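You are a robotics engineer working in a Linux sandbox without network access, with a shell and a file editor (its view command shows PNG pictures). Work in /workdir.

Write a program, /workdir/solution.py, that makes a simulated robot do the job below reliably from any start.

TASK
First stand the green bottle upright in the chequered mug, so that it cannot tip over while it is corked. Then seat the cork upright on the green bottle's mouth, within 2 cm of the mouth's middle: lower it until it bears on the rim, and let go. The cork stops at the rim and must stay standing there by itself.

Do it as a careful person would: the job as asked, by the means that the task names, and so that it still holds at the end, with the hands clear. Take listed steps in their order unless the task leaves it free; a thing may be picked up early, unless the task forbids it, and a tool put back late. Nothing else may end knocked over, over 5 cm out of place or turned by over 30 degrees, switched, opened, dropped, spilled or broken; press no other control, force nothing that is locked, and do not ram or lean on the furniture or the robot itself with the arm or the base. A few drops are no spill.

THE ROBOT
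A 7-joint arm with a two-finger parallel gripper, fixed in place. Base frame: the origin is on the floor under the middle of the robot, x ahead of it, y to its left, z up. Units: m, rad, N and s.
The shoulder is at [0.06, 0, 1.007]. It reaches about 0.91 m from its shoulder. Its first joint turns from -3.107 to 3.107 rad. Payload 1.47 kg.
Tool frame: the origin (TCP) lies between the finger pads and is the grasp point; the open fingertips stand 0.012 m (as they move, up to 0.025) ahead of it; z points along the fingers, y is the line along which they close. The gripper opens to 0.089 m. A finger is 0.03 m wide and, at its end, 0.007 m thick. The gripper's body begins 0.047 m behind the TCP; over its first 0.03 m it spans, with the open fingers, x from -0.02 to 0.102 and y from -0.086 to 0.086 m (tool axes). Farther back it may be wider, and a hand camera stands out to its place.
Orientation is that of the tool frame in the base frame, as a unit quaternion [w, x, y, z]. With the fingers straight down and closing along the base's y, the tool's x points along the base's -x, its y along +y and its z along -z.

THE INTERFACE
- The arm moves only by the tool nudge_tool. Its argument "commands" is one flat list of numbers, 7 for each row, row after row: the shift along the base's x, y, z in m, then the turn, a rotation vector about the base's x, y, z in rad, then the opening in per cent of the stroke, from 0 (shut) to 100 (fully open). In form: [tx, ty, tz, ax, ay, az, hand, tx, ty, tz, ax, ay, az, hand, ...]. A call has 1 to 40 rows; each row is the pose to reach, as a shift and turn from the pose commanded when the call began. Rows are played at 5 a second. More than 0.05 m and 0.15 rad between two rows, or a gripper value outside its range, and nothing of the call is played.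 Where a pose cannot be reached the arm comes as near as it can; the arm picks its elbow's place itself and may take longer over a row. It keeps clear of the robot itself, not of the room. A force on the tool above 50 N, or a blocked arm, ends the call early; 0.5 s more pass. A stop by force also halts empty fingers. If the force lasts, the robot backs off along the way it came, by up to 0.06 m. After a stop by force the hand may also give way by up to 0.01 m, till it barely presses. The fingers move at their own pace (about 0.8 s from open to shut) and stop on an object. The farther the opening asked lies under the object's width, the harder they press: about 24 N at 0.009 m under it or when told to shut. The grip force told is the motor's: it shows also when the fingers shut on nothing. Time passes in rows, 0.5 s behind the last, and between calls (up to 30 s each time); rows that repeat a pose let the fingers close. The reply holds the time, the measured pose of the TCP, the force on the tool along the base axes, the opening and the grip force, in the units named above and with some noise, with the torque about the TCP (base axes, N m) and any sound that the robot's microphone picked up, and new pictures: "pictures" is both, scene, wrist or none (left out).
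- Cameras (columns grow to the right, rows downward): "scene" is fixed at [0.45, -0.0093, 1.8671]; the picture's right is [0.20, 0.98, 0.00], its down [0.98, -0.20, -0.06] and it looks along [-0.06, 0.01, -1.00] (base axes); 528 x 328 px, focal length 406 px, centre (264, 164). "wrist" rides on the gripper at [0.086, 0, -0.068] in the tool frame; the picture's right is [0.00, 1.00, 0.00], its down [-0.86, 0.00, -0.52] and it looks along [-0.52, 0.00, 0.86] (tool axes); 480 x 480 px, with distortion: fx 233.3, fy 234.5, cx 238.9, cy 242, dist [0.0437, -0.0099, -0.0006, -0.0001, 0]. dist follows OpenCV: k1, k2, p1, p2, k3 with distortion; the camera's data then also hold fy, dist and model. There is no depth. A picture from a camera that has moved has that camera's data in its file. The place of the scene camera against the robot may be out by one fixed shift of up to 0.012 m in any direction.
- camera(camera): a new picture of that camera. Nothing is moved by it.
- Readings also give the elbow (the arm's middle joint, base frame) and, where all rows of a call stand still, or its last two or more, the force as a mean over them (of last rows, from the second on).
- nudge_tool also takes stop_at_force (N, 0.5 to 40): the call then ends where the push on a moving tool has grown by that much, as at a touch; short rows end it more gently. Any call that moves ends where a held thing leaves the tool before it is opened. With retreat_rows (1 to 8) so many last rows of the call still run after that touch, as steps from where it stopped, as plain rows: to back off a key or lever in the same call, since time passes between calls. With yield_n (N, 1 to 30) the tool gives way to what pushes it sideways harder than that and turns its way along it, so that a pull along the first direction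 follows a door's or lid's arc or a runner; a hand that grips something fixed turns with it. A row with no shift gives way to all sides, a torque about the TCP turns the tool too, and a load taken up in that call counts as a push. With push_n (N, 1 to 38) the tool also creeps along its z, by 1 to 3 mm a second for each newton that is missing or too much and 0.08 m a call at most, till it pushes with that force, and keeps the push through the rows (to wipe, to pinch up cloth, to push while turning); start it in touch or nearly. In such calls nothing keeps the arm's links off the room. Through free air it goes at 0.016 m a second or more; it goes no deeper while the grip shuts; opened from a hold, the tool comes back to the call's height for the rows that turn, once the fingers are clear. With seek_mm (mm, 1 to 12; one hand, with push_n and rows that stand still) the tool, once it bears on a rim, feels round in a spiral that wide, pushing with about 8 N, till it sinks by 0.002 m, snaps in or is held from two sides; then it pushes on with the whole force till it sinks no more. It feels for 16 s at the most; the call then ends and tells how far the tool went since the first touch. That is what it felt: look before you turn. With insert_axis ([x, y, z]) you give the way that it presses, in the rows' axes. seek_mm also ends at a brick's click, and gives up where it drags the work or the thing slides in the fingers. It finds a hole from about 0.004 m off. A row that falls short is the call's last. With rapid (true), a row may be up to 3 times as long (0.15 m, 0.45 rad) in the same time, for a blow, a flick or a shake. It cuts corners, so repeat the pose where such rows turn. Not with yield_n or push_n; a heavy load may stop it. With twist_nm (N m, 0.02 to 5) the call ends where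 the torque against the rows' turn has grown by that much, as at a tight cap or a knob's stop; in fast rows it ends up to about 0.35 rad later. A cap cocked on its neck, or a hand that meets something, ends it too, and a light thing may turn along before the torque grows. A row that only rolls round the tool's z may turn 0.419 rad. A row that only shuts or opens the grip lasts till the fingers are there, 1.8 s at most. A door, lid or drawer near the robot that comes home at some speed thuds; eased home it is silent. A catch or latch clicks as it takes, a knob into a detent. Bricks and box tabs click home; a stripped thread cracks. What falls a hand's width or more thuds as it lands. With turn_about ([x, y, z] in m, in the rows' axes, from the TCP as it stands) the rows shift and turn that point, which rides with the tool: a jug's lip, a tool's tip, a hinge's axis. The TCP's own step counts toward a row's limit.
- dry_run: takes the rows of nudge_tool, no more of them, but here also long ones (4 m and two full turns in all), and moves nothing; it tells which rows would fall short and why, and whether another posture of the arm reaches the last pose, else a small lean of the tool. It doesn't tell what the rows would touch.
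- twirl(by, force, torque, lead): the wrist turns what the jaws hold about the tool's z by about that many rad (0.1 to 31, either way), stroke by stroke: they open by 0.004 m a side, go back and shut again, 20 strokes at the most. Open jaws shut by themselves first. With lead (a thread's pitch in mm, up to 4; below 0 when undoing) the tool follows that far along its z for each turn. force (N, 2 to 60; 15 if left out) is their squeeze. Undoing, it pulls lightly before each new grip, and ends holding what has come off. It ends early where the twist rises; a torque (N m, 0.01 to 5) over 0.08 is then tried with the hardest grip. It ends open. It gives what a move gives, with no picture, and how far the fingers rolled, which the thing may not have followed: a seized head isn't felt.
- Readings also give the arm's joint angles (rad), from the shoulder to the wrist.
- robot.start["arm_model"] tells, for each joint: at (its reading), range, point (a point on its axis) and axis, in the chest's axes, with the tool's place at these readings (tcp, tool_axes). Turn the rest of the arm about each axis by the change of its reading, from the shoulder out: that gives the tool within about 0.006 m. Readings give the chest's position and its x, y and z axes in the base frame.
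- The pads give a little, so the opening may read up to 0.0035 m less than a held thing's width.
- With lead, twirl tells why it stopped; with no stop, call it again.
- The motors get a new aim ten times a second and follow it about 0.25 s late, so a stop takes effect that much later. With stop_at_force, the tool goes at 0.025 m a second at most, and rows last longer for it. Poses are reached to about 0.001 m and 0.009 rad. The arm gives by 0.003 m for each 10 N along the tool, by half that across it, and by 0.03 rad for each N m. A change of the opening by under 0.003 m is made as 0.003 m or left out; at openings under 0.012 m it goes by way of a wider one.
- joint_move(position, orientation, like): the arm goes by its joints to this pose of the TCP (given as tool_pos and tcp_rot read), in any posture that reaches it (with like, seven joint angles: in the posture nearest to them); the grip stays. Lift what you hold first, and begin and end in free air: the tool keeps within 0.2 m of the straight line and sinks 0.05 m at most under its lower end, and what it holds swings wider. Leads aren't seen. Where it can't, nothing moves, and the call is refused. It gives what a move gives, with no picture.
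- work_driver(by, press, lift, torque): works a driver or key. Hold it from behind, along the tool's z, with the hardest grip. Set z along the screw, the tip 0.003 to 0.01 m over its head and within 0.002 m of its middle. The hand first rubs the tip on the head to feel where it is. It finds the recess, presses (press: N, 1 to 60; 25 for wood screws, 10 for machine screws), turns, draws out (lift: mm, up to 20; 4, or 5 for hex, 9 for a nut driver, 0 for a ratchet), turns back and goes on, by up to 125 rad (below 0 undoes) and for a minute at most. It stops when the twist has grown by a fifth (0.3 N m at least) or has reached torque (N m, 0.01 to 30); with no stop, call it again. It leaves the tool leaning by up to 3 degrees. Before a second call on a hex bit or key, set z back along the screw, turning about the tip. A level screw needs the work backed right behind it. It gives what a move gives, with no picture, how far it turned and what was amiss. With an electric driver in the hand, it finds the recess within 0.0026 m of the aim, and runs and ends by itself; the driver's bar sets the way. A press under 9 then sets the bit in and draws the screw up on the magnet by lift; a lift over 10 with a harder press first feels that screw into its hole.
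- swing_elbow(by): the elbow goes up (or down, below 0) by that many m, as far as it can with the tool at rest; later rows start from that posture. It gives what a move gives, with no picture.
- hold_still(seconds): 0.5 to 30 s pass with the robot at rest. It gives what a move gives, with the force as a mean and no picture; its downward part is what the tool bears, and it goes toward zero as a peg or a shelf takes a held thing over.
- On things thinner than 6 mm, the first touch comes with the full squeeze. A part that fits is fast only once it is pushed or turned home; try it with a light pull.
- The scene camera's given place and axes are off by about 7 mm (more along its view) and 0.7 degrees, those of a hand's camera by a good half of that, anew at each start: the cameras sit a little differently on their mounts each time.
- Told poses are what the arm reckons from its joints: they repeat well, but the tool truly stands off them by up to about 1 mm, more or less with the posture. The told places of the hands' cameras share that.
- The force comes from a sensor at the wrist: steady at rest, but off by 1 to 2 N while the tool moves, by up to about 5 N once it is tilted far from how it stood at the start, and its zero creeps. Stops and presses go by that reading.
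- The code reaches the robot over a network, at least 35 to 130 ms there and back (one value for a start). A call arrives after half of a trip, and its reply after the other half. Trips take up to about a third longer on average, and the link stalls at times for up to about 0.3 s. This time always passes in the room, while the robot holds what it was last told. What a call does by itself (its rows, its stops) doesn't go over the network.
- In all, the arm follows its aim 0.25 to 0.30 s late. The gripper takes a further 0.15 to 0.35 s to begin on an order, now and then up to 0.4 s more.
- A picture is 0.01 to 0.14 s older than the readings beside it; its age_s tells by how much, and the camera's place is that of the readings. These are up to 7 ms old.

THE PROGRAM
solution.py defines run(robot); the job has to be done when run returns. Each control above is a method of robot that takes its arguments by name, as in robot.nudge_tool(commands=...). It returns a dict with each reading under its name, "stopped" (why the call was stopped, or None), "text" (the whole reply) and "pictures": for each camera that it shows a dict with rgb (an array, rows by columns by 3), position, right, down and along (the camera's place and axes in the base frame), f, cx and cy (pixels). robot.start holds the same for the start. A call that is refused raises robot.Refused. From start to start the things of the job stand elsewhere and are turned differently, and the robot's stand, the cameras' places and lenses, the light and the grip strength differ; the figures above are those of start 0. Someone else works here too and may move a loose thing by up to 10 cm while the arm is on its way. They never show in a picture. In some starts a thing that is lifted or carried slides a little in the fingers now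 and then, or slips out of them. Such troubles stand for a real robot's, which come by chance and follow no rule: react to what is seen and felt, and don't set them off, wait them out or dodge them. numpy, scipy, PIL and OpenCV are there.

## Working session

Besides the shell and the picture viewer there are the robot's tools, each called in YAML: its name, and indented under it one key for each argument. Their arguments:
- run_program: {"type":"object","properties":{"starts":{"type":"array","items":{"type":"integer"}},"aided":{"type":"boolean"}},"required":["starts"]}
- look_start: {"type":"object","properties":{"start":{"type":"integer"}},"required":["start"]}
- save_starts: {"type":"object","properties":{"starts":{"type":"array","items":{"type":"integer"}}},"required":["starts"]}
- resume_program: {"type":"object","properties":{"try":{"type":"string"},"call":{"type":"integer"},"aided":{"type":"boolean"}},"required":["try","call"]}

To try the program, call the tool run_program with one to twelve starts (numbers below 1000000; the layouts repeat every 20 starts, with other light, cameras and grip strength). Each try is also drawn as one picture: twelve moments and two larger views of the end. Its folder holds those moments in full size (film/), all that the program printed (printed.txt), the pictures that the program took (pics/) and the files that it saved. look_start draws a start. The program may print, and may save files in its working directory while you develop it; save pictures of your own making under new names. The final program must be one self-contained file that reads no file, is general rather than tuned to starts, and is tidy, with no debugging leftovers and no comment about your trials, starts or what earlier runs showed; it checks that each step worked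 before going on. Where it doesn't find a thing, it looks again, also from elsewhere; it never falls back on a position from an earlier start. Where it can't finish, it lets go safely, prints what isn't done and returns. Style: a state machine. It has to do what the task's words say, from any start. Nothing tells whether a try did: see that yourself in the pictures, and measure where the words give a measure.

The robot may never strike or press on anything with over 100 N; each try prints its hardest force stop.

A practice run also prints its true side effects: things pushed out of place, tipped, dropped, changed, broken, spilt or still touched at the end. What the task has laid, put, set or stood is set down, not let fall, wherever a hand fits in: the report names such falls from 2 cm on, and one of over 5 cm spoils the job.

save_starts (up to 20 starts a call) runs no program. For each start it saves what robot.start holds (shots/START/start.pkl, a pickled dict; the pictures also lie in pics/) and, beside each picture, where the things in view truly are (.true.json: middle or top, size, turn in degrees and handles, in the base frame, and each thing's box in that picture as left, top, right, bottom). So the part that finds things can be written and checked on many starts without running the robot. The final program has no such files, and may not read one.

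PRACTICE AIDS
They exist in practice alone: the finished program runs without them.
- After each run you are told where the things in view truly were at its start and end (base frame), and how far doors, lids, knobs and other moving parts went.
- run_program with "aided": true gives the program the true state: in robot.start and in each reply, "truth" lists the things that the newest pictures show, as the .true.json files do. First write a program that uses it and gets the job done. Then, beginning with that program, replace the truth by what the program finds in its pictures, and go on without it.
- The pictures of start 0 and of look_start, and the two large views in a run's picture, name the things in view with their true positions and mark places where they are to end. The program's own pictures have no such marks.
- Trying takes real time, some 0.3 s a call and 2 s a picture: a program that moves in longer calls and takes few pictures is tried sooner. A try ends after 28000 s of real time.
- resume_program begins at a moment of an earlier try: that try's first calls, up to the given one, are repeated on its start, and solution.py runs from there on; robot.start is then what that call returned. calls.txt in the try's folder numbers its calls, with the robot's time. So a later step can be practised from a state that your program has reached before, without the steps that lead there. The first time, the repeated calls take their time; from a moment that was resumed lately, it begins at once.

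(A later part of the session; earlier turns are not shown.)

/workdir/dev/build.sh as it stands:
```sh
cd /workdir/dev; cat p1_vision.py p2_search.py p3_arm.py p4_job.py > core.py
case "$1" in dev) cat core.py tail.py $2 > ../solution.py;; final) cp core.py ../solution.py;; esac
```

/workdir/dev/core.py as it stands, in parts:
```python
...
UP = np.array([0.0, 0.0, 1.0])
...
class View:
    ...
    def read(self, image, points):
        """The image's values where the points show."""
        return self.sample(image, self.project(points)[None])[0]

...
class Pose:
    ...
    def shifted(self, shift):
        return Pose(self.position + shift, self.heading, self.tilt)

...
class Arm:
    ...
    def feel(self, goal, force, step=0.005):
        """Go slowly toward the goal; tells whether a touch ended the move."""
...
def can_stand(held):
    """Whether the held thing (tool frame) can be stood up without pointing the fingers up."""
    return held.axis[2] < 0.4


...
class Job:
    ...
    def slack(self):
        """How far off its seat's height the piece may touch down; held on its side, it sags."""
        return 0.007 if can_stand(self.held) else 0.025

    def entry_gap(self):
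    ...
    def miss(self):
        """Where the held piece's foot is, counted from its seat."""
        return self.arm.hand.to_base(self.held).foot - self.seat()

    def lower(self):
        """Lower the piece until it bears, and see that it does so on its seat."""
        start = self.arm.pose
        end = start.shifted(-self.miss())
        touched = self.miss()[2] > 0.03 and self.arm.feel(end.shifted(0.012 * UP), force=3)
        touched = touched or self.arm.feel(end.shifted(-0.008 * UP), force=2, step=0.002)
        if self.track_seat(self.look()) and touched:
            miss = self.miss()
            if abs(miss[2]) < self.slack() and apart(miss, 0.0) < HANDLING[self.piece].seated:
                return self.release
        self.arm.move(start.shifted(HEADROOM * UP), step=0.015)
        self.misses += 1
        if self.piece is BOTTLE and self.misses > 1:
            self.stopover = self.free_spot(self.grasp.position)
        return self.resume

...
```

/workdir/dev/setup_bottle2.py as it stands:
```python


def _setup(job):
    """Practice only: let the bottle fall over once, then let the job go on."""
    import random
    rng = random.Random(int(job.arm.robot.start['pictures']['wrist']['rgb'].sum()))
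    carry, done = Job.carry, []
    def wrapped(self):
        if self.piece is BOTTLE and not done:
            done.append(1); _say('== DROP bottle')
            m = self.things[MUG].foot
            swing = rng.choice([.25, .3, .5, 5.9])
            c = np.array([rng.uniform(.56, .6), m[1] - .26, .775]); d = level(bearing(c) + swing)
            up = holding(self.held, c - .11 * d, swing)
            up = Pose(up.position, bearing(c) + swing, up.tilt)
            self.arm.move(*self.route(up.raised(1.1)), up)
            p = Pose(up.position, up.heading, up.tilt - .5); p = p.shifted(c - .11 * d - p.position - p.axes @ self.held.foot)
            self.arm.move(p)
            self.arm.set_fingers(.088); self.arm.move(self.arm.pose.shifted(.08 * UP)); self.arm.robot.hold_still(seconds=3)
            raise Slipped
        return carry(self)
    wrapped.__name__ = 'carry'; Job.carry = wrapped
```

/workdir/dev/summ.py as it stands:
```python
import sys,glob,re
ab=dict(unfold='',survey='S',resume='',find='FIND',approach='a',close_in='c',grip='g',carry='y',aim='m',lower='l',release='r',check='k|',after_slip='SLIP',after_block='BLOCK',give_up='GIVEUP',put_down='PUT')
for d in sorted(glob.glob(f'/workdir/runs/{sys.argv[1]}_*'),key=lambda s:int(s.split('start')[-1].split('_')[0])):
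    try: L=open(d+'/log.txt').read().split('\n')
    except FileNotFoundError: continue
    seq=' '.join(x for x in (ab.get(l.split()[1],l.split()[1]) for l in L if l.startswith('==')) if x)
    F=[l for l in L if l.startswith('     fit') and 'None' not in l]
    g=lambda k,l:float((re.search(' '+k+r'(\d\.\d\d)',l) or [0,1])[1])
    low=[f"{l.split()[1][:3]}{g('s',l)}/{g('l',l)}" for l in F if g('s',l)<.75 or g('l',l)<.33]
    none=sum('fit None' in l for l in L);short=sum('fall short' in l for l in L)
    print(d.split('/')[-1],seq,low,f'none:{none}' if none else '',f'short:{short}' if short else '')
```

```bash
cd /workdir/runs; grep -v dry 029_start130/log.txt | cut -c1-175 | awk '/== DROP/{f=1} f' | sed -n '22,125p'
```

```text
  #32 nudge_tool t69.7 [0.4335, -0.3127, 1.1502] w0.088 F[0.0, 0.1, -0.1] q[-0.2  0.1 -0.6  1.4  0.1  1.6  2.6]  
  #33 joint_move t73.8 [0.4545, -0.1436, 1.1499] w0.088 F[0.0, -0.1, -0.1] q[-0.2 -0.2 -0.1  1.7 -0.   1.6 -0.2]  
  #35 nudge_tool t77.3 [0.6066, -0.1994, 0.8456] w0.088 F[-0.1, -0.6, -0.5] q[-0.4  0.3  0.1  2.2  1.1  0.1 -1.2]  
  #36 shot 9 b[0.643, -0.204, 0.78]90 m[0.58, 0.06, 0.758] c[0.5, 0.35, 0.765]0
     fit bottle [ 0.5314 -0.1915  0.7792] ax[ 0.994 -0.111  0.   ] s0.98 l0.71 d [-2.8 -0.1  0. ]
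== close_in green bottle
  #37 nudge_tool t84.1 [0.6478, -0.2045, 0.7834] w0.088 F[-0.3, -0.7, -0.4] q[-0.5  0.6  0.3  2.   1.2 -0.1 -1.4]  
  #38 shot 10 b[0.643, -0.204, 0.78]90 m[0.58, 0.06, 0.758] c[0.5, 0.35, 0.765]0
     fit bottle [ 0.5315 -0.1903  0.7792] ax[ 0.993 -0.116  0.   ] s0.98 l0.74 d [0.1 1.1 0. ]
== grip green bottle
  #39 nudge_tool t88.1 [0.6478, -0.2046, 0.7839] w0.0591 F[0.1, -1.0, -0.3] q[-0.5  0.6  0.3  2.   1.2 -0.1 -1.4]  
  #40 nudge_tool t89.5 [0.6479, -0.2044, 0.8141] w0.0591 F[0.0, -0.6, -2.9] q[-0.4  0.5  0.2  2.   1.1  0.  -1.3]  
  #41 shot 11 b[0.643, -0.204, 0.81]90 m[0.58, 0.06, 0.758] c[0.5, 0.35, 0.765]0
     fit bottle [-0.0978 -0.0004 -0.0671] ax[ 0.813 -0.002  0.583] s0.99 inhand d [ 0.3 -0.4 -3. ]
== carry green bottle
  #43 nudge_tool t95.8 [0.5311, -0.2217, 1.018] w0.0591 F[-0.3, 0.3, -3.0] q[ 0.2  0.2 -0.4  1.8 -0.6  1.3  1.8]  
  #44 nudge_tool t98.9 [0.4989, -0.2263, 0.8389] w0.0591 F[0.0, 0.5, -2.7] q[ 0.2  0.5 -0.5  1.8 -0.3  1.2  2.3]  
  #45 shot 12 b[0.502, -0.223, 0.835]90 m[0.58, 0.06, 0.758] c[0.5, 0.35, 0.765]0
     fit bottle [-0.0975  0.0003 -0.0664] ax[ 0.81  -0.004  0.586] s0.99 inhand d [0.3 0.8 0.7]
== aim green bottle
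  #46 nudge_tool t100.6 [0.4995, -0.2272, 0.8161] w0.0591 F[-0.2, 0.3, -2.5] q[ 0.1  0.6 -0.5  1.8 -0.3  1.1  2.3]  
  #47 shot 13 b[0.503, -0.224, 0.812]90 m[0.58, 0.06, 0.758] c[0.5, 0.35, 0.765]0
     fit bottle [-0.0974  0.0006 -0.0667] ax[ 0.808 -0.005  0.589] s0.99 inhand d [ 0.1  0.3 -0.3]
== lower green bottle
  #48 nudge_tool t102.6 [0.4992, -0.2264, 0.7946] w0.0591 F[-0.3, 0.4, -2.6] q[ 0.1  0.6 -0.5  1.8 -0.3  1.1  2.3]  
  #49 nudge_tool t104.7 [0.4996, -0.2268, 0.7849] w0.0591 F[-0.3, 0.3, -2.7] q[ 0.1  0.6 -0.4  1.8 -0.3  1.1  2.3] stopped in row 8: the force on the tool changed by as much a
  #50 shot 14 b[0.503, -0.223, 0.781]90 m[0.58, 0.06, 0.758] c[0.5, 0.35, 0.765]0
     fit bottle [-0.098   0.0003 -0.0662] ax[ 0.809 -0.003  0.588] s0.97 inhand d [-0.6 -0.3  0.5]
== release green bottle
  #51 nudge_tool t106.6 [0.4998, -0.226, 0.785] w0.0883 F[-0.4, 0.4, -0.1] q[ 0.1  0.6 -0.4  1.8 -0.3  1.1  2.3]  
  #52 nudge_tool t108.5 [0.5269, -0.1998, 0.8374] w0.0883 F[-0.3, 0.2, -0.1] q[ 0.2  0.6 -0.4  1.7 -0.3  1.2  2.3]  
  #53 nudge_tool t109.8 [0.527, -0.1997, 0.8374] w0.0883 F[-0.3, 0.2, -0.1] q[ 0.2  0.6 -0.4  1.7 -0.3  1.2  2.3]  
== approach green bottle
  #54 nudge_tool t112.8 [0.4706, -0.1899, 1.1498] w0.0883 F[-0.1, 0.3, -0.2] q[ 0.3  0.2 -0.5  1.4 -0.4  1.9  2. ]  
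  #55 joint_move t117.4 [0.4263, -0.205, 1.15] w0.0883 F[0.0, -0.1, 0.0] q[-0.3 -0.2 -0.1  1.7 -0.   1.6 -1.3]  
  #57 nudge_tool t120.8 [0.4868, -0.24, 0.8457] w0.0883 F[0.1, -0.5, -0.1] q[-0.5  0.2 -0.2  2.2  0.7  0.8 -1.9]  
  #58 shot 15 b[0.501, -0.221, 0.78]90 m[0.58, 0.06, 0.758] c[0.5, 0.35, 0.765]0
     fit bottle [ 0.5782 -0.1423  0.7792] ax[-0.706 -0.708  0.   ] s0.98 l0.71 d [-5.2  1.2  0. ]
== close_in green bottle
  #59 nudge_tool t127.6 [0.5034, -0.2178, 0.7832] w0.0883 F[0.1, -0.3, 0.0] q[-0.5  0.4 -0.1  2.2  0.8  0.7 -2. ]  
  #60 shot 16 b[0.501, -0.221, 0.78]90 m[0.58, 0.06, 0.758] c[0.5, 0.35, 0.765]0
     fit bottle [ 0.5773 -0.1427  0.7792] ax[-0.707 -0.707  0.   ] s0.88 l0.68 d [-0.9 -0.4  0. ]
== grip green bottle
  #61 nudge_tool t132.4 [0.5029, -0.2181, 0.7834] w0.0589 F[-0.1, -0.4, 0.0] q[-0.5  0.4 -0.1  2.2  0.8  0.7 -2. ]  
  #62 nudge_tool t133.9 [0.5025, -0.2179, 0.8134] w0.0589 F[0.0, -0.5, -2.9] q[-0.4  0.3 -0.2  2.2  0.8  0.7 -2. ]  
  #63 shot 17 b[0.501, -0.22, 0.809]87 m[0.58, 0.06, 0.758] c[0.5, 0.35, 0.765]0
     fit bottle [ 0.0917 -0.0005  0.0518] ax[-0.904  0.007 -0.427] s0.88 inhand d [-2.5 -0.5  3.2]
== carry green bottle
  #65 nudge_tool t140.2 [0.499, -0.2159, 1.0755] w0.0589 F[-0.2, 0.3, -2.8] q[-0.2 -0.1 -0.   1.9 -0.4  1.3 -1.7]  
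  #66 nudge_tool t145.2 [0.4932, -0.2167, 0.8948] w0.0589 F[-0.2, -0.6, -3.1] q[-0.3 -0.   0.1  2.6 -2.1  0.7 -0.6]  
  #67 shot 18 b[0.495, -0.22, 0.888]3 m[0.58, 0.06, 0.758] c[0.5, 0.35, 0.765]0
     fit bottle [ 0.0982 -0.0003  0.0548] ax[-0.901  0.001 -0.433] s0.85 inhand d [6.5 0.3 3. ]
== aim green bottle
  #68 nudge_tool t146.8 [0.4941, -0.2159, 0.8773] w0.0589 F[-0.2, -0.5, -3.0] q[-0.3  0.   0.1  2.6 -2.1  0.8 -0.5]  
  #69 shot 19 b[0.497, -0.219, 0.87]3 m[0.58, 0.06, 0.758] c[0.5, 0.35, 0.765]0
     fit bottle [0.0984 0.0001 0.0552] ax[-0.899  0.001 -0.437] s0.87 inhand d [0.1 0.4 0.4]
== lower green bottle
  #70 nudge_tool t148.7 [0.4942, -0.2166, 0.8711] w0.0589 F[-0.2, -0.5, -3.0] q[-0.3  0.   0.1  2.6 -2.2  0.8 -0.5] stopped in row 5: the force on the tool changed by as much 
  #71 shot 20 b[0.497, -0.22, 0.864]3 m[0.58, 0.06, 0.758] c[0.5, 0.35, 0.765]0
     fit bottle [ 0.0984 -0.0001  0.0551] ax[-0.899  0.001 -0.439] s0.87 inhand d [ 0.1 -0.2 -0.1]
  #72 nudge_tool t150.4 [0.4935, -0.2163, 0.9021] w0.0589 F[-0.1, -0.4, -3.0] q[-0.3 -0.   0.   2.6 -2.1  0.7 -0.6]  
== resume green bottle
== carry green bottle
  #74 nudge_tool t151.6 [0.4943, -0.2169, 0.9022] w0.0589 F[-0.1, -0.6, -3.1] q[-0.3 -0.   0.   2.6 -2.1  0.7 -0.6]  
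  #75 shot 21 b[0.497, -0.22, 0.895]2 m[0.58, 0.06, 0.758] c[0.5, 0.35, 0.765]0
     fit bottle [ 0.0987 -0.0001  0.0552] ax[-0.898  0.001 -0.439] s0.86 inhand d [ 0.3 -0.   0.1]
== aim green bottle
  #76 nudge_tool t153.3 [0.4943, -0.2167, 0.8787] w0.0589 F[0.0, -0.5, -2.9] q[-0.3  0.   0.   2.6 -2.1  0.7 -0.5]  
  #77 shot 22 b[0.496, -0.22, 0.871]2 m[0.58, 0.06, 0.758] c[0.5, 0.35, 0.765]0
     fit bottle [ 0.0988 -0.0003  0.0552] ax[-0.898  0.001 -0.439] s0.87 inhand d [ 0.1 -0.2  0. ]
== lower green bottle
  #78 nudge_tool t155.4 [0.4945, -0.217, 0.8709] w0.0589 F[0.0, -0.9, -0.6] q[-0.3  0.1  0.   2.6 -2.2  0.8 -0.5] stopped in row 6: the force on the tool changed by as much as
  #79 shot 23 b[0.497, -0.22, 0.864]2 m[0.58, 0.06, 0.758] c[0.5, 0.35, 0.765]0
     fit bottle [0.0987 0.     0.0554] ax[-0.898  0.001 -0.44 ] s0.87 inhand d [-0.1  0.4  0.1]
  #80 nudge_tool t157.2 [0.4945, -0.2165, 0.9032] w0.0589 F[-0.1, -0.6, -3.2] q[-0.3 -0.1  0.   2.6 -2.1  0.7 -0.6]  
== resume green bottle
== carry green bottle
  #82 nudge_tool t158.4 [0.4976, -0.213, 0.903] w0.0589 F[-0.2, -0.7, -3.1] q[-0.3 -0.   0.   2.6 -2.1  0.7 -0.6]  
  #83 shot 24 b[0.5, -0.216, 0.896]2 m[0.58, 0.06, 0.758] c[0.5, 0.35, 0.765]0
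     fit bottle [ 0.0986 -0.0002  0.0556] ax[-0.898  0.001 -0.44 ] s0.88 inhand d [-0.1 -0.2  0.2]
== aim green bottle
  #84 nudge_tool t160.1 [0.4982, -0.2122, 0.8779] w0.0589 F[-0.1, -0.5, -3.0] q[-0.3  0.   0.   2.6 -2.1  0.7 -0.5]  
  #85 shot 25 b[0.501, -0.216, 0.871]2 m[0.58, 0.06, 0.758] c[0.5, 0.35, 0.765]0
     fit bottle [ 0.0987 -0.0002  0.0555] ax[-0.898  0.001 -0.44 ] s0.87 inhand d [ 0.1 -0.  -0.1]
== lower green bottle
  #86 nudge_tool t162.2 [0.4989, -0.2137, 0.8707] w0.0589 F[0.0, -0.6, -1.0] q[-0.3  0.1  0.   2.6 -2.2  0.8 -0.5] stopped in row 6: the force on the tool changed by as much a
  #87 shot 26 b[0.501, -0.217, 0.863]2 m[0.58, 0.06, 0.758] c[0.5, 0.35, 0.765]0
     fit bottle [ 0.0988 -0.0003  0.0549] ax[-0.898  0.002 -0.439] s0.85 inhand d [ 0.1 -0.1 -0.5]
  #88 nudge_tool t163.9 [0.4977, -0.2116, 0.9027] w0.0589 F[0.1, -0.5, -3.2] q[-0.3 -0.   0.   2.6 -2.1  0.7 -0.6]  
== resume green bottle
== carry green bottle
  #90 nudge_tool t165.1 [0.4982, -0.2136, 0.9032] w0.0589 F[-0.1, -0.5, -3.2] q[-0.3 -0.   0.   2.6 -2.1  0.7 -0.6]  
  #91 shot 27 b[0.501, -0.217, 0.896]2 m[0.58, 0.06, 0.758] c[0.5, 0.35, 0.765]0
     fit bottle [ 0.0989 -0.0004  0.0553] ax[-0.898  0.001 -0.439] s0.86 inhand d [ 0.  -0.1  0.4]
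== aim green bottle
  #92 nudge_tool t166.8 [0.4988, -0.2123, 0.8777] w0.0589 F[-0.2, -0.6, -3.0] q[-0.3  0.   0.   2.6 -2.1  0.7 -0.5]  
  #93 shot 28 b[0.501, -0.215, 0.871]2 m[0.58, 0.06, 0.758] c[0.5, 0.35, 0.765]0
     fit bottle [0.0987 0.0001 0.0552] ax[-0.898  0.001 -0.439] s0.87 inhand d [-0.2  0.5 -0.2]
== lower green bottle
  #94 nudge_tool t168.9 [0.4989, -0.2131, 0.8705] w0.0589 F[0.2, -0.4, -0.4] q[-0.3  0.1  0.   2.6 -2.2  0.8 -0.5] stopped in row 6: the force on the tool changed by as much a
  #95 shot 29 b[0.501, -0.216, 0.863]2 m[0.58, 0.06, 0.758] c[0.5, 0.35, 0.765]0
     fit bottle [ 0.0986 -0.0002  0.0549] ax[-0.899  0.002 -0.438] s0.86 inhand d [-0.1 -0.3 -0.3]
  #96 nudge_tool t170.6 [0.4982, -0.2125, 0.9028] w0.0589 F[-0.3, -0.3, -3.1] q[-0.3 -0.   0.   2.6 -2.1  0.7 -0.6]  
== resume green bottle
```

```bash
cd /workdir/dev; python3 - <<'E'
def rep(a,b):
    global s
    assert s.count(a)==1,(a,s.count(a)); s=s.replace(a,b)
p='p4_job.py'; s=open(p).read()
rep('''        """How far off its seat's height the piece may touch down; held on its side, it sags."""
        return 0.007 if can_stand(self.held) else 0.025
''','''        """How far off its seat's height the piece may touch down; in a makeshift grip it sags."""
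        if self.stopover is None:
            return 0.007
        return 0.015 if can_stand(self.held) else 0.025
''')
rep('''        start = self.arm.pose
        end = start.shifted(-self.miss())
        touched = self.miss()[2] > 0.03 and self.arm.feel(end.shifted(0.012 * UP), force=3)
        touched = touched or self.arm.feel(end.shifted(-0.008 * UP), force=2, step=0.002)
''','''        start, slack = self.arm.pose, self.slack()
        end = start.shifted(-self.miss())
        above, below = end.shifted((slack + 0.005) * UP), end.shifted(-(slack + 0.001) * UP)
        touched = self.miss()[2] > slack + 0.023 and self.arm.feel(above, force=3)
        touched = touched or self.arm.feel(below, force=2, step=0.002)
''')
rep("if abs(miss[2]) < self.slack() and apart","if abs(miss[2]) < slack and apart")
open(p,'w').write(s)
E
sh build.sh dev setup_bottle2.py; awk 'length>100' core.py; grep -n -A20 "def lower" core.py
```

```text
1136:    def lower(self):
1137-        """Lower the piece until it bears, and see that it does so on its seat."""
1138-        start, slack = self.arm.pose, self.slack()
1139-        end = start.shifted(-self.miss())
1140-        above, below = end.shifted((slack + 0.005) * UP), end.shifted(-(slack + 0.001) * UP)
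1141-        touched = self.miss()[2] > slack + 0.023 and self.arm.feel(above, force=3)
1142-        touched = touched or self.arm.feel(below, force=2, step=0.002)
1143-        if self.track_seat(self.look()) and touched:
1144-            miss = self.miss()
1145-            if abs(miss[2]) < slack and apart(miss, 0.0) < HANDLING[self.piece].seated:
1146-                return self.release
1147-        self.arm.move(start.shifted(HEADROOM * UP), step=0.015)
1148-        self.misses += 1
1149-        if self.piece is BOTTLE and self.misses > 1:
1150-            self.stopover = self.free_spot(self.grasp.position)
1151-        return self.resume
1152-
1153-    def release(self):
1154-        """Let go and draw the hand back along the fingers."""
1155-        thing = self.arm.hand.to_base(self.held)
1156-        self.let_go()
```

run_program:
  starts: [130,135,138]
  aided: true

```text
start 130: the program ran to its end; ended at 622 s after 265 calls; force stops 0; side effects: empty bottle broken; picture: runs/030_start130/film.png
truly, at the start (base frame, m): deposit bottle middle [0.662, -0.219, 0.862], turned 8.0 degrees; table mug top [0.58, 0.06, 0.758], turned -75.0 degrees; bottle cork middle [0.5, 0.35, 0.765], turned -90.0 degrees
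truly, at the end (base frame, m): table mug top [0.58, 0.06, 0.758], turned -75.0 degrees; bottle cork middle [0.5, 0.35, 0.765], turned -90.0 degrees; chequered mug middle [0.585, 0.042, 0.802], turned -75.0 degrees; place mat middle [0.546, 0.073, 0.751], turned -90.0 degrees
The green bottle has slipped out of the fingers.
The green bottle has slipped out of the fingers.
The green bottle is not in the mug and the cork is not on the bottle: the green bottle is nowhere to be found within reach.

start 135: the program ran to its end; ended at 232 s after 120 calls; force stops 0; side effects: none; picture: runs/030_start135/film.png
truly, at the start (base frame, m): deposit bottle middle [0.499, -0.326, 0.862], turned 78.0 degrees; table mug top [0.58, 0.06, 0.758], turned -75.0 degrees; bottle cork middle [0.5, 0.35, 0.765], turned -90.0 degrees
truly, at the end (base frame, m): deposit bottle middle [0.58, 0.057, 0.87], turned 59.0 degrees; bottle cork middle [0.58, 0.057, 0.998], turned -122.0 degrees; chequered mug middle [0.585, 0.042, 0.802], turned -75.0 degrees; place mat middle [0.546, 0.073, 0.751], turned -90.0 degrees
The green bottle has slipped out of the fingers.
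The green bottle stands in the mug and the cork stands on its mouth.

start 138: the program ran to its end; ended at 266 s after 139 calls; force stops 0; side effects: none; picture: runs/030_start138/film.png
truly, at the start (base frame, m): deposit bottle middle [0.574, -0.383, 0.862], turned 73.0 degrees; table mug top [0.58, 0.06, 0.758], turned -75.0 degrees; bottle cork middle [0.5, 0.35, 0.765], turned -90.0 degrees; chequered mug middle [0.585, 0.042, 0.802], turned -75.0 degrees; place mat middle [0.546, 0.073, 0.751], turned -90.0 degrees
truly, at the end (base frame, m): deposit bottle middle [0.58, 0.059, 0.87], turned 178.0 degrees; bottle cork middle [0.581, 0.06, 0.998], turned -122.0 degrees; chequered mug middle [0.585, 0.042, 0.802], turned -75.0 degrees; place mat middle [0.546, 0.073, 0.751], turned -90.0 degrees
The green bottle has slipped out of the fingers.
The green bottle stands in the mug and the cork stands on its mouth.
```

```bash
cd /workdir/dev; python3 summ.py 030; sh build.sh final; md5sum ../solution.py
```

```text
030_start130 S a c g l r a c g l r a c g l r a c g l r a c g DROP SLIP FIND a c g y m l r a c g y SLIP FIND FIND a FIND a FIND FIND GIVEUP ['bot0.61/0.3'] none:67 
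030_start135 S a c g DROP SLIP FIND a c g y m l r a c g y m l r a c g y m l r k| a c g y m l r k| []  
030_start138 S a c g DROP SLIP FIND a c g y m l r a c g y m l r a c g y m l r k| a c FIND a c g y m l r k| [] none:1 
b3b9090941978b4fbd33de81995a3397  ../solution.py
```

```bash
cd /workdir; md5sum solution.py; wc -l solution.py; ls runs | tail -5; tail -40 runs/030_start130/log.txt
```

```text
b3b9090941978b4fbd33de81995a3397  solution.py
1226 solution.py
029_start134
029_start135
030_start130
030_start135
030_start138
  #247 dry every row is in reach
  #248 nudge_tool t554.7 [0.3776, -0.1777, 1.1001] w0.0888 F[0.3, -0.1, -0.3] q[-0.3 -0.4 -0.2  2.  -0.1  1.5  2.7]  
  #249 shot 74 b[5.933, -117.039, -59.99]85 m[0.58, 0.06, 0.758] c[0.5, 0.35, 0.765]0
  #250 dry every row is in reach
  #251 nudge_tool t557.3 [0.4021, -0.3633, 1.1001] w0.0888 F[0.3, -0.2, -0.1] q[-0.5  0.1 -0.4  1.6  0.   1.5  2.6]  
  #252 shot 75 b[5.933, -117.039, -59.99]85 m[0.58, 0.06, 0.758] c[0.5, 0.35, 0.765]0
     search green bottle 0.25 True 3 0 2.4s
     fit None green bottle
     search green bottle 0.95 True 3 0 3.8s
     fit None 
  #253 dry every row is in reach
  #254 nudge_tool t568.1 [0.4364, 0.1369, 1.1496] w0.0888 F[0.3, -0.2, -0.3] q[ 0.1 -0.2  0.2  1.8  0.   1.6  2.6]  
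  #255 shot 76 b[5.933, -117.039, -59.99]85 m[0.58, 0.06, 0.758] c[0.5, 0.35, 0.765]0
     search green bottle 0.25 True 3 0 2.5s
     fit None green bottle
     search green bottle 0.95 True 3 0 4.1s
     fit None 
  #256 dry every row is in reach
  #257 nudge_tool t577.5 [0.4509, -0.0836, 1.1498] w0.0888 F[0.2, -0.1, -0.2] q[-0.2 -0.2 -0.   1.8 -0.   1.6  2.7]  
  #258 shot 77 b[5.933, -117.039, -59.99]85 m[0.58, 0.06, 0.758] c[0.5, 0.35, 0.765]0
     search green bottle 0.25 True 3 0 3.8s
     fit None green bottle
     search green bottle 0.95 True 3 0 6.2s
     fit None 
  #259 dry every row is in reach
  #260 nudge_tool t590.3 [0.3426, -0.2826, 1.1506] w0.0888 F[0.3, -0.2, -0.4] q[-0.4 -0.2 -0.3  1.8 -0.1  1.6  2.7]  
  #261 shot 78 b[5.933, -117.039, -59.99]85 m[0.58, 0.06, 0.758] c[0.5, 0.35, 0.765]0
     search green bottle 0.25 True 3 1 2.5s
     fit None green bottle
     search green bottle 0.95 True 3 0 6.4s
     fit None 
  #262 dry every row is in reach
  #263 nudge_tool t601.6 [0.4956, -0.2026, 1.1502] w0.0888 F[0.3, -0.2, -0.4] q[-0.2  0.1 -0.2  1.5  0.   1.6  2.6]  
  #264 shot 79 b[5.933, -117.039, -59.99]85 m[0.58, 0.06, 0.758] c[0.5, 0.35, 0.765]0
     search green bottle 0.25 True 3 0 6.9s
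     fit None green bottle
     search green bottle 0.95 True 3 0 10.0s
     fit None 
== give_up green bottle
  #265 nudge_tool t622.0 [0.4355, 0.1372, 1.1502] w0.0888 F[0.7, -0.5, -0.4] q[ 0.1 -0.2  0.2  1.8  0.   1.6  2.6]  
```

```bash
cd /workdir; cat solution.py | sed -n 1,420p
```

```text
"""Stand the green bottle in the chequered mug, then seat the cork on its mouth.

Things are found by laying their outlines on the edges in the pictures. The job is a state
machine (class Job): every state checks its own result and names the state that follows.
"""
from collections import Counter
from contextlib import suppress
from dataclasses import dataclass
from functools import cached_property

import cv2
import numpy as np
from scipy.spatial.transform import Rotation

UP = np.array([0.0, 0.0, 1.0])
SHOULDER = np.array([0.06, 0.0, 1.007])
TABLE_Z = 0.75
MUG_FLOOR = 0.008       # the inside floor of the mug, over the table
PAD_HALF = 0.015        # half the width of a finger
FINGERTIP = 0.024       # how far nearly shut fingers reach beyond the TCP
OPEN_WIDTH = 0.0887
IN_SIGHT = 0.07         # the share of a thing's outline that must show for it to be judged
CLEAR = 0.6             # the share of what shows that must lie on edges for it to count as seen


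# ---------------------------------------------------------------- geometry

def unit(v):
    return v / np.maximum(np.linalg.norm(v, axis=-1, keepdims=True), 1e-12)


def level(angle):
    """The horizontal unit vector with this heading."""
    return np.stack([np.cos(angle), np.sin(angle), np.zeros_like(angle)], axis=-1)


def heading_of(v):
    return float(np.arctan2(v[1], v[0]))


def apart(a, b):
    """Horizontal distance."""
    return np.linalg.norm((a - b)[..., :2], axis=-1)


class Shape:
    """A solid of revolution, given as (radius, height) pairs in mm from its foot up."""

    def __init__(self, name, profile, spacing, creases=False, bore=None):
        self.name = name
        self.radii, self.heights = np.array(profile, float).T / 1000
        self.radius, self.height = self.radii.max(), self.heights[-1]
        self.spacing = spacing      # between the points of its outline
        self.creases = creases      # the edges of its end faces show against its side
        self.bore = bore            # inner radius of an open top

    def radius_at(self, height):
        return np.interp(height, self.heights, self.radii)


BOTTLE_PROFILE = [(29.2, 0), (29.2, 120.5), (13.4, 170), (11.4, 214), (13.1, 216), (13.1, 225)]
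BOTTLE = Shape("green bottle", BOTTLE_PROFILE, 0.004)
OTHER_BOTTLE = Shape("other bottle", BOTTLE_PROFILE, 0.004)
MUG = Shape("chequered mug", [(41, 0), (43.3, 101)], 0.005, bore=0.0387)
CORK = Shape("cork", [(11.8, 0), (9.8, 30)], 0.002, creases=True)


@dataclass
class Thing:
    """A shape at a place: the middle of its foot, and its axis from foot to top."""
    shape: Shape
    foot: np.ndarray
    axis: np.ndarray
    score: float = 0.0      # the share of its outline that lies on edges

    def at(self, height):
        return self.foot + height * self.axis

    @property
    def top(self):
        return self.at(self.shape.height)

    @property
    def middle(self):
        return self.at(self.shape.height / 2)

    @property
    def lies(self):
        return abs(self.axis[2]) < 0.7

    @property
    def highest(self):
        """The height of its highest point."""
        return max(self.foot[2], self.top[2]) + (self.shape.radius if self.lies else 0.0)

    def moved(self, turn, shift, pivot=0.0):
        return Thing(self.shape, pivot + turn @ (self.foot - pivot) + shift, turn @ self.axis,
                     self.score)

    def offset(self, other):
        return max(np.linalg.norm(self.foot - other.foot), np.linalg.norm(self.top - other.top))

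    def covers(self, eye, points, grow=0.0, behind=False):
        """Which sight lines from the eye cut the solid before the points (or also behind them)."""
        rays = points - eye
        reach = np.linalg.norm(rays, axis=-1, keepdims=True)
        rays = rays / reach
        span = np.hypot(self.shape.height / 2, self.shape.radius) + abs(grow)
        depth = (rays @ (self.middle - eye))[:, None] + np.linspace(-span, span, 90)
        inner = eye - self.foot + depth[..., None] * rays[:, None]
        height = inner @ self.axis
        radius = np.linalg.norm(inner - height[..., None] * self.axis, axis=-1)
        cut = ((radius < self.shape.radius_at(height) + grow)
               & (height > -grow) & (height < self.shape.height + grow))
        return (cut & (behind | (depth < reach))).any(axis=1)

    def outline(self, eye):
        """Points and tangents of the edges that show from the eye."""
        shape = self.shape
        eye_height = (eye - self.foot) @ self.axis
        radial = eye - self.at(eye_height)
        near = unit(radial)
        side = np.cross(self.axis, near)

        def outward(angle):
            return np.multiply.outer(np.cos(angle), near) + np.multiply.outer(np.sin(angle), side)

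        def circle(radius, height):
            out = outward(np.arange(0, 2 * np.pi, 0.75 * shape.spacing / radius))
            return self.at(height) + radius * out, np.cross(self.axis, out), out

        parts = []
        for r0, r1, h0, h1 in zip(shape.radii, shape.radii[1:], shape.heights, shape.heights[1:]):
            slope = (r1 - r0) / (h1 - h0)
            graze = (r0 + slope * (eye_height - h0)) / max(np.linalg.norm(radial), 1e-6)
            if abs(graze) < 1:
                rise = np.arange(shape.spacing / 2, h1 - h0, shape.spacing)[:, None]
                for out in outward(np.arccos(graze) * np.array([1, -1])):
                    way = self.axis + slope * out
                    parts.append((self.at(h0) + r0 * out + rise * way, unit(way) + 0 * rise))
        parts += [circle(shape.radii[end], shape.heights[end])[:2] for end in (0, -1)]
        points, tangents = (np.vstack(part) for part in zip(*parts))
        shown = ~self.covers(eye, points, grow=-0.0004, behind=not shape.creases)
        points, tangents = points[shown], tangents[shown]
        if shape.bore:
            ring, along, out = circle(shape.bore, shape.height)
            facing = ((eye - ring) * out).sum(axis=1) > 0
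            return np.vstack([points, ring[facing]]), np.vstack([tangents, along[facing]])
        return points, tangents


@dataclass
class Hand:
    """The tool's place, its axes (as columns) and its opening."""
    position: np.ndarray
    axes: np.ndarray
    width: float

    def to_tool(self, thing):
        return thing.moved(self.axes.T, -self.axes.T @ self.position)

    def to_base(self, thing):
        return thing.moved(self.axes, self.position)

    def covers(self, eye, points):
        """Which points show on or close beside the fingers or the gripper's body."""
        eye = (eye - self.position) @ self.axes
        rays = (points - self.position) @ self.axes - eye
        tip = 0.013 + 0.013 * np.sqrt(max(0.0, 1 - self.width / OPEN_WIDTH))
        hidden = np.zeros(points.shape[:-1], bool)
        for x in np.linspace(-PAD_HALF, PAD_HALF, 5):
            cross = eye + rays * ((x - eye[0]) / np.minimum(rays[..., :1], -1e-9))
            beside, ahead = np.abs(cross[..., 1]) - self.width / 2, cross[..., 2]
            hidden |= (beside > -0.0015) & (beside < 0.011) & (ahead < tip)
        return hidden | (ahead < -0.04) | ((beside > 0) & (ahead < tip - 0.036))

    def finger_edges(self):
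        """Points and tangents of the wide open fingers' outline, as the hand camera sees it."""
        lines = [((15, 7.1, 8), (15, 7.1, -4)), ((15, 8.1, -10), (15, 8.1, -24)),
                 ((15, 3, 10), (15, 6.5, 10)), ((11, 0, 10.9), (-11, 0, 10.9)),
                 ((-15, 0, 6), (-15, 0, -22))]
        points, tangents = [], []
        for line in np.array(lines) / 1000 + [0, OPEN_WIDTH / 2, 0]:
            for start, end in (line, line * [1, -1, 1]):
                points.append(np.linspace(start, end, 8))
                tangents.append(np.tile(unit(end - start), (8, 1)))
        return self.position + np.vstack(points) @ self.axes.T, np.vstack(tangents) @ self.axes.T


# ---------------------------------------------------------------- pictures

class View:
    """A picture of the hand camera; mount is that camera's error (shift, turn) in its own axes."""

    def __init__(self, picture, hand, mount):
        axes = np.column_stack([picture["right"], picture["down"], picture["along"]])
        axes = Rotation.from_matrix(axes).as_matrix()
        self.eye = np.asarray(picture["position"], float) + axes @ mount[:3]
        self.axes = axes @ Rotation.from_rotvec(mount[3:]).as_matrix()
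        self.focal = np.array([picture["f"], picture["fy"]])
        self.centre = np.array([picture["cx"], picture["cy"]]) - 0.5
        self.distortion = picture["dist"]
        self.hand = hand
        self.screens = []       # what the hand holds
        self.colour = cv2.GaussianBlur(np.log(picture["rgb"].astype(np.float32) + 25), (0, 0), 0.7)

    def project(self, points):
        local = (points - self.eye) @ self.axes
        x, y = (np.clip(local[..., k] / np.maximum(local[..., 2], 1e-3), -1.6, 1.6) for k in (0, 1))
        k1, k2, p1, p2, k3 = self.distortion
        rr = x * x + y * y
        gain = 1 + rr * (k1 + rr * (k2 + rr * k3))
        bent = [x * gain + 2 * p1 * x * y + p2 * (rr + 2 * x * x),
                y * gain + 2 * p2 * x * y + p1 * (rr + 2 * y * y)]
        return np.stack(bent, axis=-1) * self.focal + self.centre

    def shows(self, points, screens=()):
        """Which points lie in the picture and are hidden neither by the hand nor by the screens."""
        pixels = self.project(points)
        shown = ((pixels > 3) & (pixels < np.array(self.colour.shape[1::-1]) - 4)).all(axis=-1)
        shown &= ~self.hand.covers(self.eye, points)
        for screen in (*self.screens, *screens):
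            shown &= ~screen.covers(self.eye, points, grow=0.002)
        return shown

    def edges(self, thing, screens=()):
        """Points and tangents of the thing's outline in sight, and their share of the whole."""
        points, tangents = thing.outline(self.eye)
        shown = self.shows(points, screens)
        return points[shown], tangents[shown], shown.sum() / max(len(shown), 1)

    def sample(self, image, pixels):
        return cv2.remap(image, pixels.astype(np.float32), None, cv2.INTER_LINEAR,
                         borderMode=cv2.BORDER_REPLICATE)

    def read(self, image, points):
        """The image's values where the points show."""
        return self.sample(image, self.project(points)[None])[0]

    def trace(self, points, tangents):
        """Where the points of a curve show, and the picture's directions along and across it."""
        pixels = self.project(points)
        along = unit(self.project(points + 1e-4 * tangents) - pixels)
        return pixels, along, along[:, ::-1] * [1, -1]

    def contrast(self, points, tangents, steps):
        """How strong an edge runs beside each point of a curve, at half-pixel steps across it."""
        pixels, along, across = self.trace(points, tangents)
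        line = pixels[:, None] + steps[:, None] * across[:, None]
        colour = [self.sample(self.colour, line + k * along[:, None]) for k in (-1.5, 0, 1.5)]
        return 2 * np.linalg.norm(np.gradient(np.mean(colour, axis=0), axis=1), axis=-1)

    @cached_property
    def grain(self):
        """Each pixel's edge direction as a vector at twice its angle, shorter where it is faint."""
        dx, dy = (cv2.Sobel(self.colour, -1, k, 1 - k) / 8 for k in (1, 0))
        tensor = np.dstack([term.sum(axis=-1) for term in
                            (dx * dx - dy * dy, 2 * dx * dy, dx * dx + dy * dy)])
        tensor = cv2.GaussianBlur(tensor, (0, 0), 0.8)
        return tensor[..., :2] / (tensor[..., 2:] + 0.015 ** 2)

    @cached_property
    def chequering(self):
        """High where white and orange alternate closely."""
        warmth = self.colour[..., 0] - self.colour[..., 2]
        ripple = np.abs(warmth - cv2.GaussianBlur(warmth, (0, 0), 4))
        return cv2.GaussianBlur(np.minimum(ripple, 0.2), (0, 0), 2)


def align(curves, pivot, freedom):
    """The small rigid motion that lays curves best on the edges in their pictures.

    curves: (view, points, tangents) each. freedom: one row (shift, turn about the pivot) for each
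    way to move, as long as the motion expected. Gives the motion and the share of points on edges.
    """
    steps = np.arange(-24, 24.1, 0.5)
    slopes, strengths = [], []
    for view, points, tangents in curves:
        pixels, _, across = view.trace(points, tangents)
        moves = freedom[:, None, :3] + np.cross(freedom[:, None, 3:], points - pivot)
        slopes.append(((view.project(points + 0.01 * moves) - pixels) * across).sum(-1).T * 100)
        strengths.append(view.contrast(points, tangents, steps))
    slope, strength = np.vstack(slopes), np.vstack(strengths)
    merit = strength / (strength + 0.06)
    rows = np.arange(len(slope))

    def pick(table, offsets):
        columns = np.rint((offsets - steps[0]) * 2).astype(int)
        return table[rows, np.clip(columns, 0, len(steps) - 1)]

    def worth(tries):
        return pick(merit, tries @ slope.T).sum(axis=1) - 0.5 * (tries ** 2).sum(axis=1)

    tries = np.random.default_rng(0).normal(size=(600 * len(freedom), len(freedom)))
    tries[0] = 0
    tries = tries[np.argsort(-worth(tries))[:12]]
    for blur in (2.0, 1.5, 1.0, 1.0, 1.0):
        offsets = tries @ slope.T
        pull = strength ** 3 * np.exp(-0.5 * ((steps - offsets[..., None]) / blur) ** 2) + 1e-30
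        edges = (pull * steps).sum(axis=-1) / pull.sum(axis=-1)
        weight = 2 * pick(merit, edges) ** 2 / (1 + ((edges - offsets) / blur) ** 2)
        normal = np.einsum("tn,ni,nj->tij", weight, slope, slope) + np.eye(len(freedom))
        tries = np.linalg.solve(normal, ((weight * edges) @ slope)[..., None])[..., 0]
    best = tries[np.argmax(worth(tries))]
    offsets = slope @ best
    on = np.max([pick(strength, offsets + k) for k in (-1, -0.5, 0, 0.5, 1)], axis=0)
    off = np.min([pick(strength, offsets + k) for k in (-3.5, 3.5)], axis=0)
    return best @ freedom, float(np.mean((on > 0.03) & (on > 2 * off)))


def measure_mount(picture, hand):
    """The hand camera's mounting error, from where the open fingers show, and how well they fit."""
    mount, spread = np.zeros(6), np.array([0.004, 0.004, 0.006, 0.005, 0.005, 0.005])
    for share in (1.0, 0.4, 0.2):
        view = View(picture, hand, mount)
        axes = np.kron(np.eye(2), view.axes)
        motion, score = align([(view, *hand.finger_edges())], view.eye, (axes * spread * share).T)
        mount = mount - motion @ axes
    return mount, score


def fit(views, thing, freedom, screens=(), pivot=None):
    """The thing, moved within its freedom to where the views show it; score 0 if they don't."""
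    pivot = thing.middle if pivot is None else pivot
    for share in (1.0, 0.3):
        curves = []
        for view in views:
            points, tangents, share_shown = view.edges(thing, screens)
            if share_shown >= IN_SIGHT:
                curves.append((view, points, tangents))
        if not curves:
            return Thing(thing.shape, thing.foot, thing.axis)
        motion, score = align(curves, pivot, freedom * share)
        thing = thing.moved(Rotation.from_rotvec(motion[3:]).as_matrix(), motion[:3], pivot)
        thing.score = score
    return thing


# ---------------------------------------------------------------- finding things

TILE = 0.06
TABLE_FRONT = 0.3       # nothing nearer to the robot than this is on the table
ALIKE = 0.25            # the least likeness of a thing that counts as seen
STRIKING = 0.45         # a likeness that the grain of floor or table hardly ever has


def resting(shape, place, axis):
    """The shape at rest on the table: on an end or on its side, whichever the axis is nearer to."""
    if abs(axis[2]) > 0.7:
        axis, height = np.sign(axis[2]) * UP, shape.height / 2
    else:
        taper = (shape.radii[0] - shape.radii[1]) / shape.heights[1]
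        axis = unit(level(heading_of(axis)) - taper * UP)
        height = shape.radii[0] - taper * shape.height / 2
    middle = np.array([place[0], place[1], TABLE_Z + height])
    return Thing(shape, middle - axis * shape.height / 2, axis)


def square(half, step):
    """A level grid of points about the origin."""
    ticks = np.arange(-half, half + 1e-9, step)
    return np.array([(x, y, 0.0) for x in ticks for y in ticks])


def likeness(views, thing, screens, shifts=np.zeros((1, 3))):
    """For each shift of the thing, how well the grain of the views runs along its outline.

    The cork, which any two stripes would resemble, is judged by the worse of its two directions.
    """
    total, weights = np.zeros(len(shifts)), 1.0
    for view in views:
        points, tangents, _ = view.edges(thing, screens)
        if not len(points):
            continue
        pixels, directions, _ = view.trace(points, tangents)
        x, y = directions.T
        wanted = np.column_stack([y * y - x * x, -2 * x * y])
        slopes = (view.project(points + 1e-3 * np.eye(3)[:, None]) - pixels) * 1e3
        grain = view.sample(view.grain, pixels + np.tensordot(shifts, slopes, 1))
        along = wanted @ wanted.mean(axis=0) > 0
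        groups = np.column_stack([along, ~along] if thing.shape is CORK else [along | ~along])
        agreement = (grain * wanted).sum(axis=-1) @ groups / np.maximum(groups.sum(axis=0), 1)
        length = thing.shape.spacing * view.focal[0] / np.linalg.norm(points - view.eye, axis=1)
        weight = min(length.sum() / 90, 2.0) ** 2
        total += weight * agreement.min(axis=1)
        weights += weight
    return total / weights


def has_colour(view, shape, spots):
    """Which of the spots show in the colours of this kind of thing."""
    if shape is MUG:
        return view.read(view.chequering, spots) > 0.03
    red, green, blue = view.read(view.colour, spots).T
    if shape is CORK:
        return (red > green) & (red < green + 0.6) & (green > blue + 0.1) & (green > 4.2)
    return ((green > red - 0.12) & (green > blue + 0.25)) == (shape is BOTTLE)


def coloured_right(views, thing, screens):
    """Whether enough of the thing has the colours of its kind; a label may hide much green."""
    votes = []
    low, high = (0.42, 0.68) if thing.shape in (MUG, CORK) else (0.1, 0.9)
    for view in views:
        spots = thing.at(thing.shape.height * np.linspace(low, high, 9)[:, None])
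        if thing.shape is MUG:
            facing = heading_of(view.eye - thing.foot)
            spots += MUG.radius * level(facing + np.linspace(-0.7, 0.7, 9))
        votes.extend(has_colour(view, thing.shape, spots)[view.shows(spots, screens)])
    enough = {BOTTLE: 0.25, OTHER_BOTTLE: 0.75}.get(thing.shape, 0.5)
    return len(votes) > 0 and np.mean(votes) > enough


def scan(views, shape, axes, centre, radius):
    """The shape with each of the axes, at its best place in each tile about the centre."""
    shifts = square(TILE / 2, 0.003)
    tiles = square(TILE * np.ceil(radius / TILE), TILE) + centre
    for tile in tiles[(apart(tiles, centre) < radius + TILE / 2) & (tiles[:, 0] > TABLE_FRONT)]:
        spots = resting(shape, tile, axes[0]).middle + shifts[::5]
        seeing = [view for view in views if view.shows(spots).any()]
```

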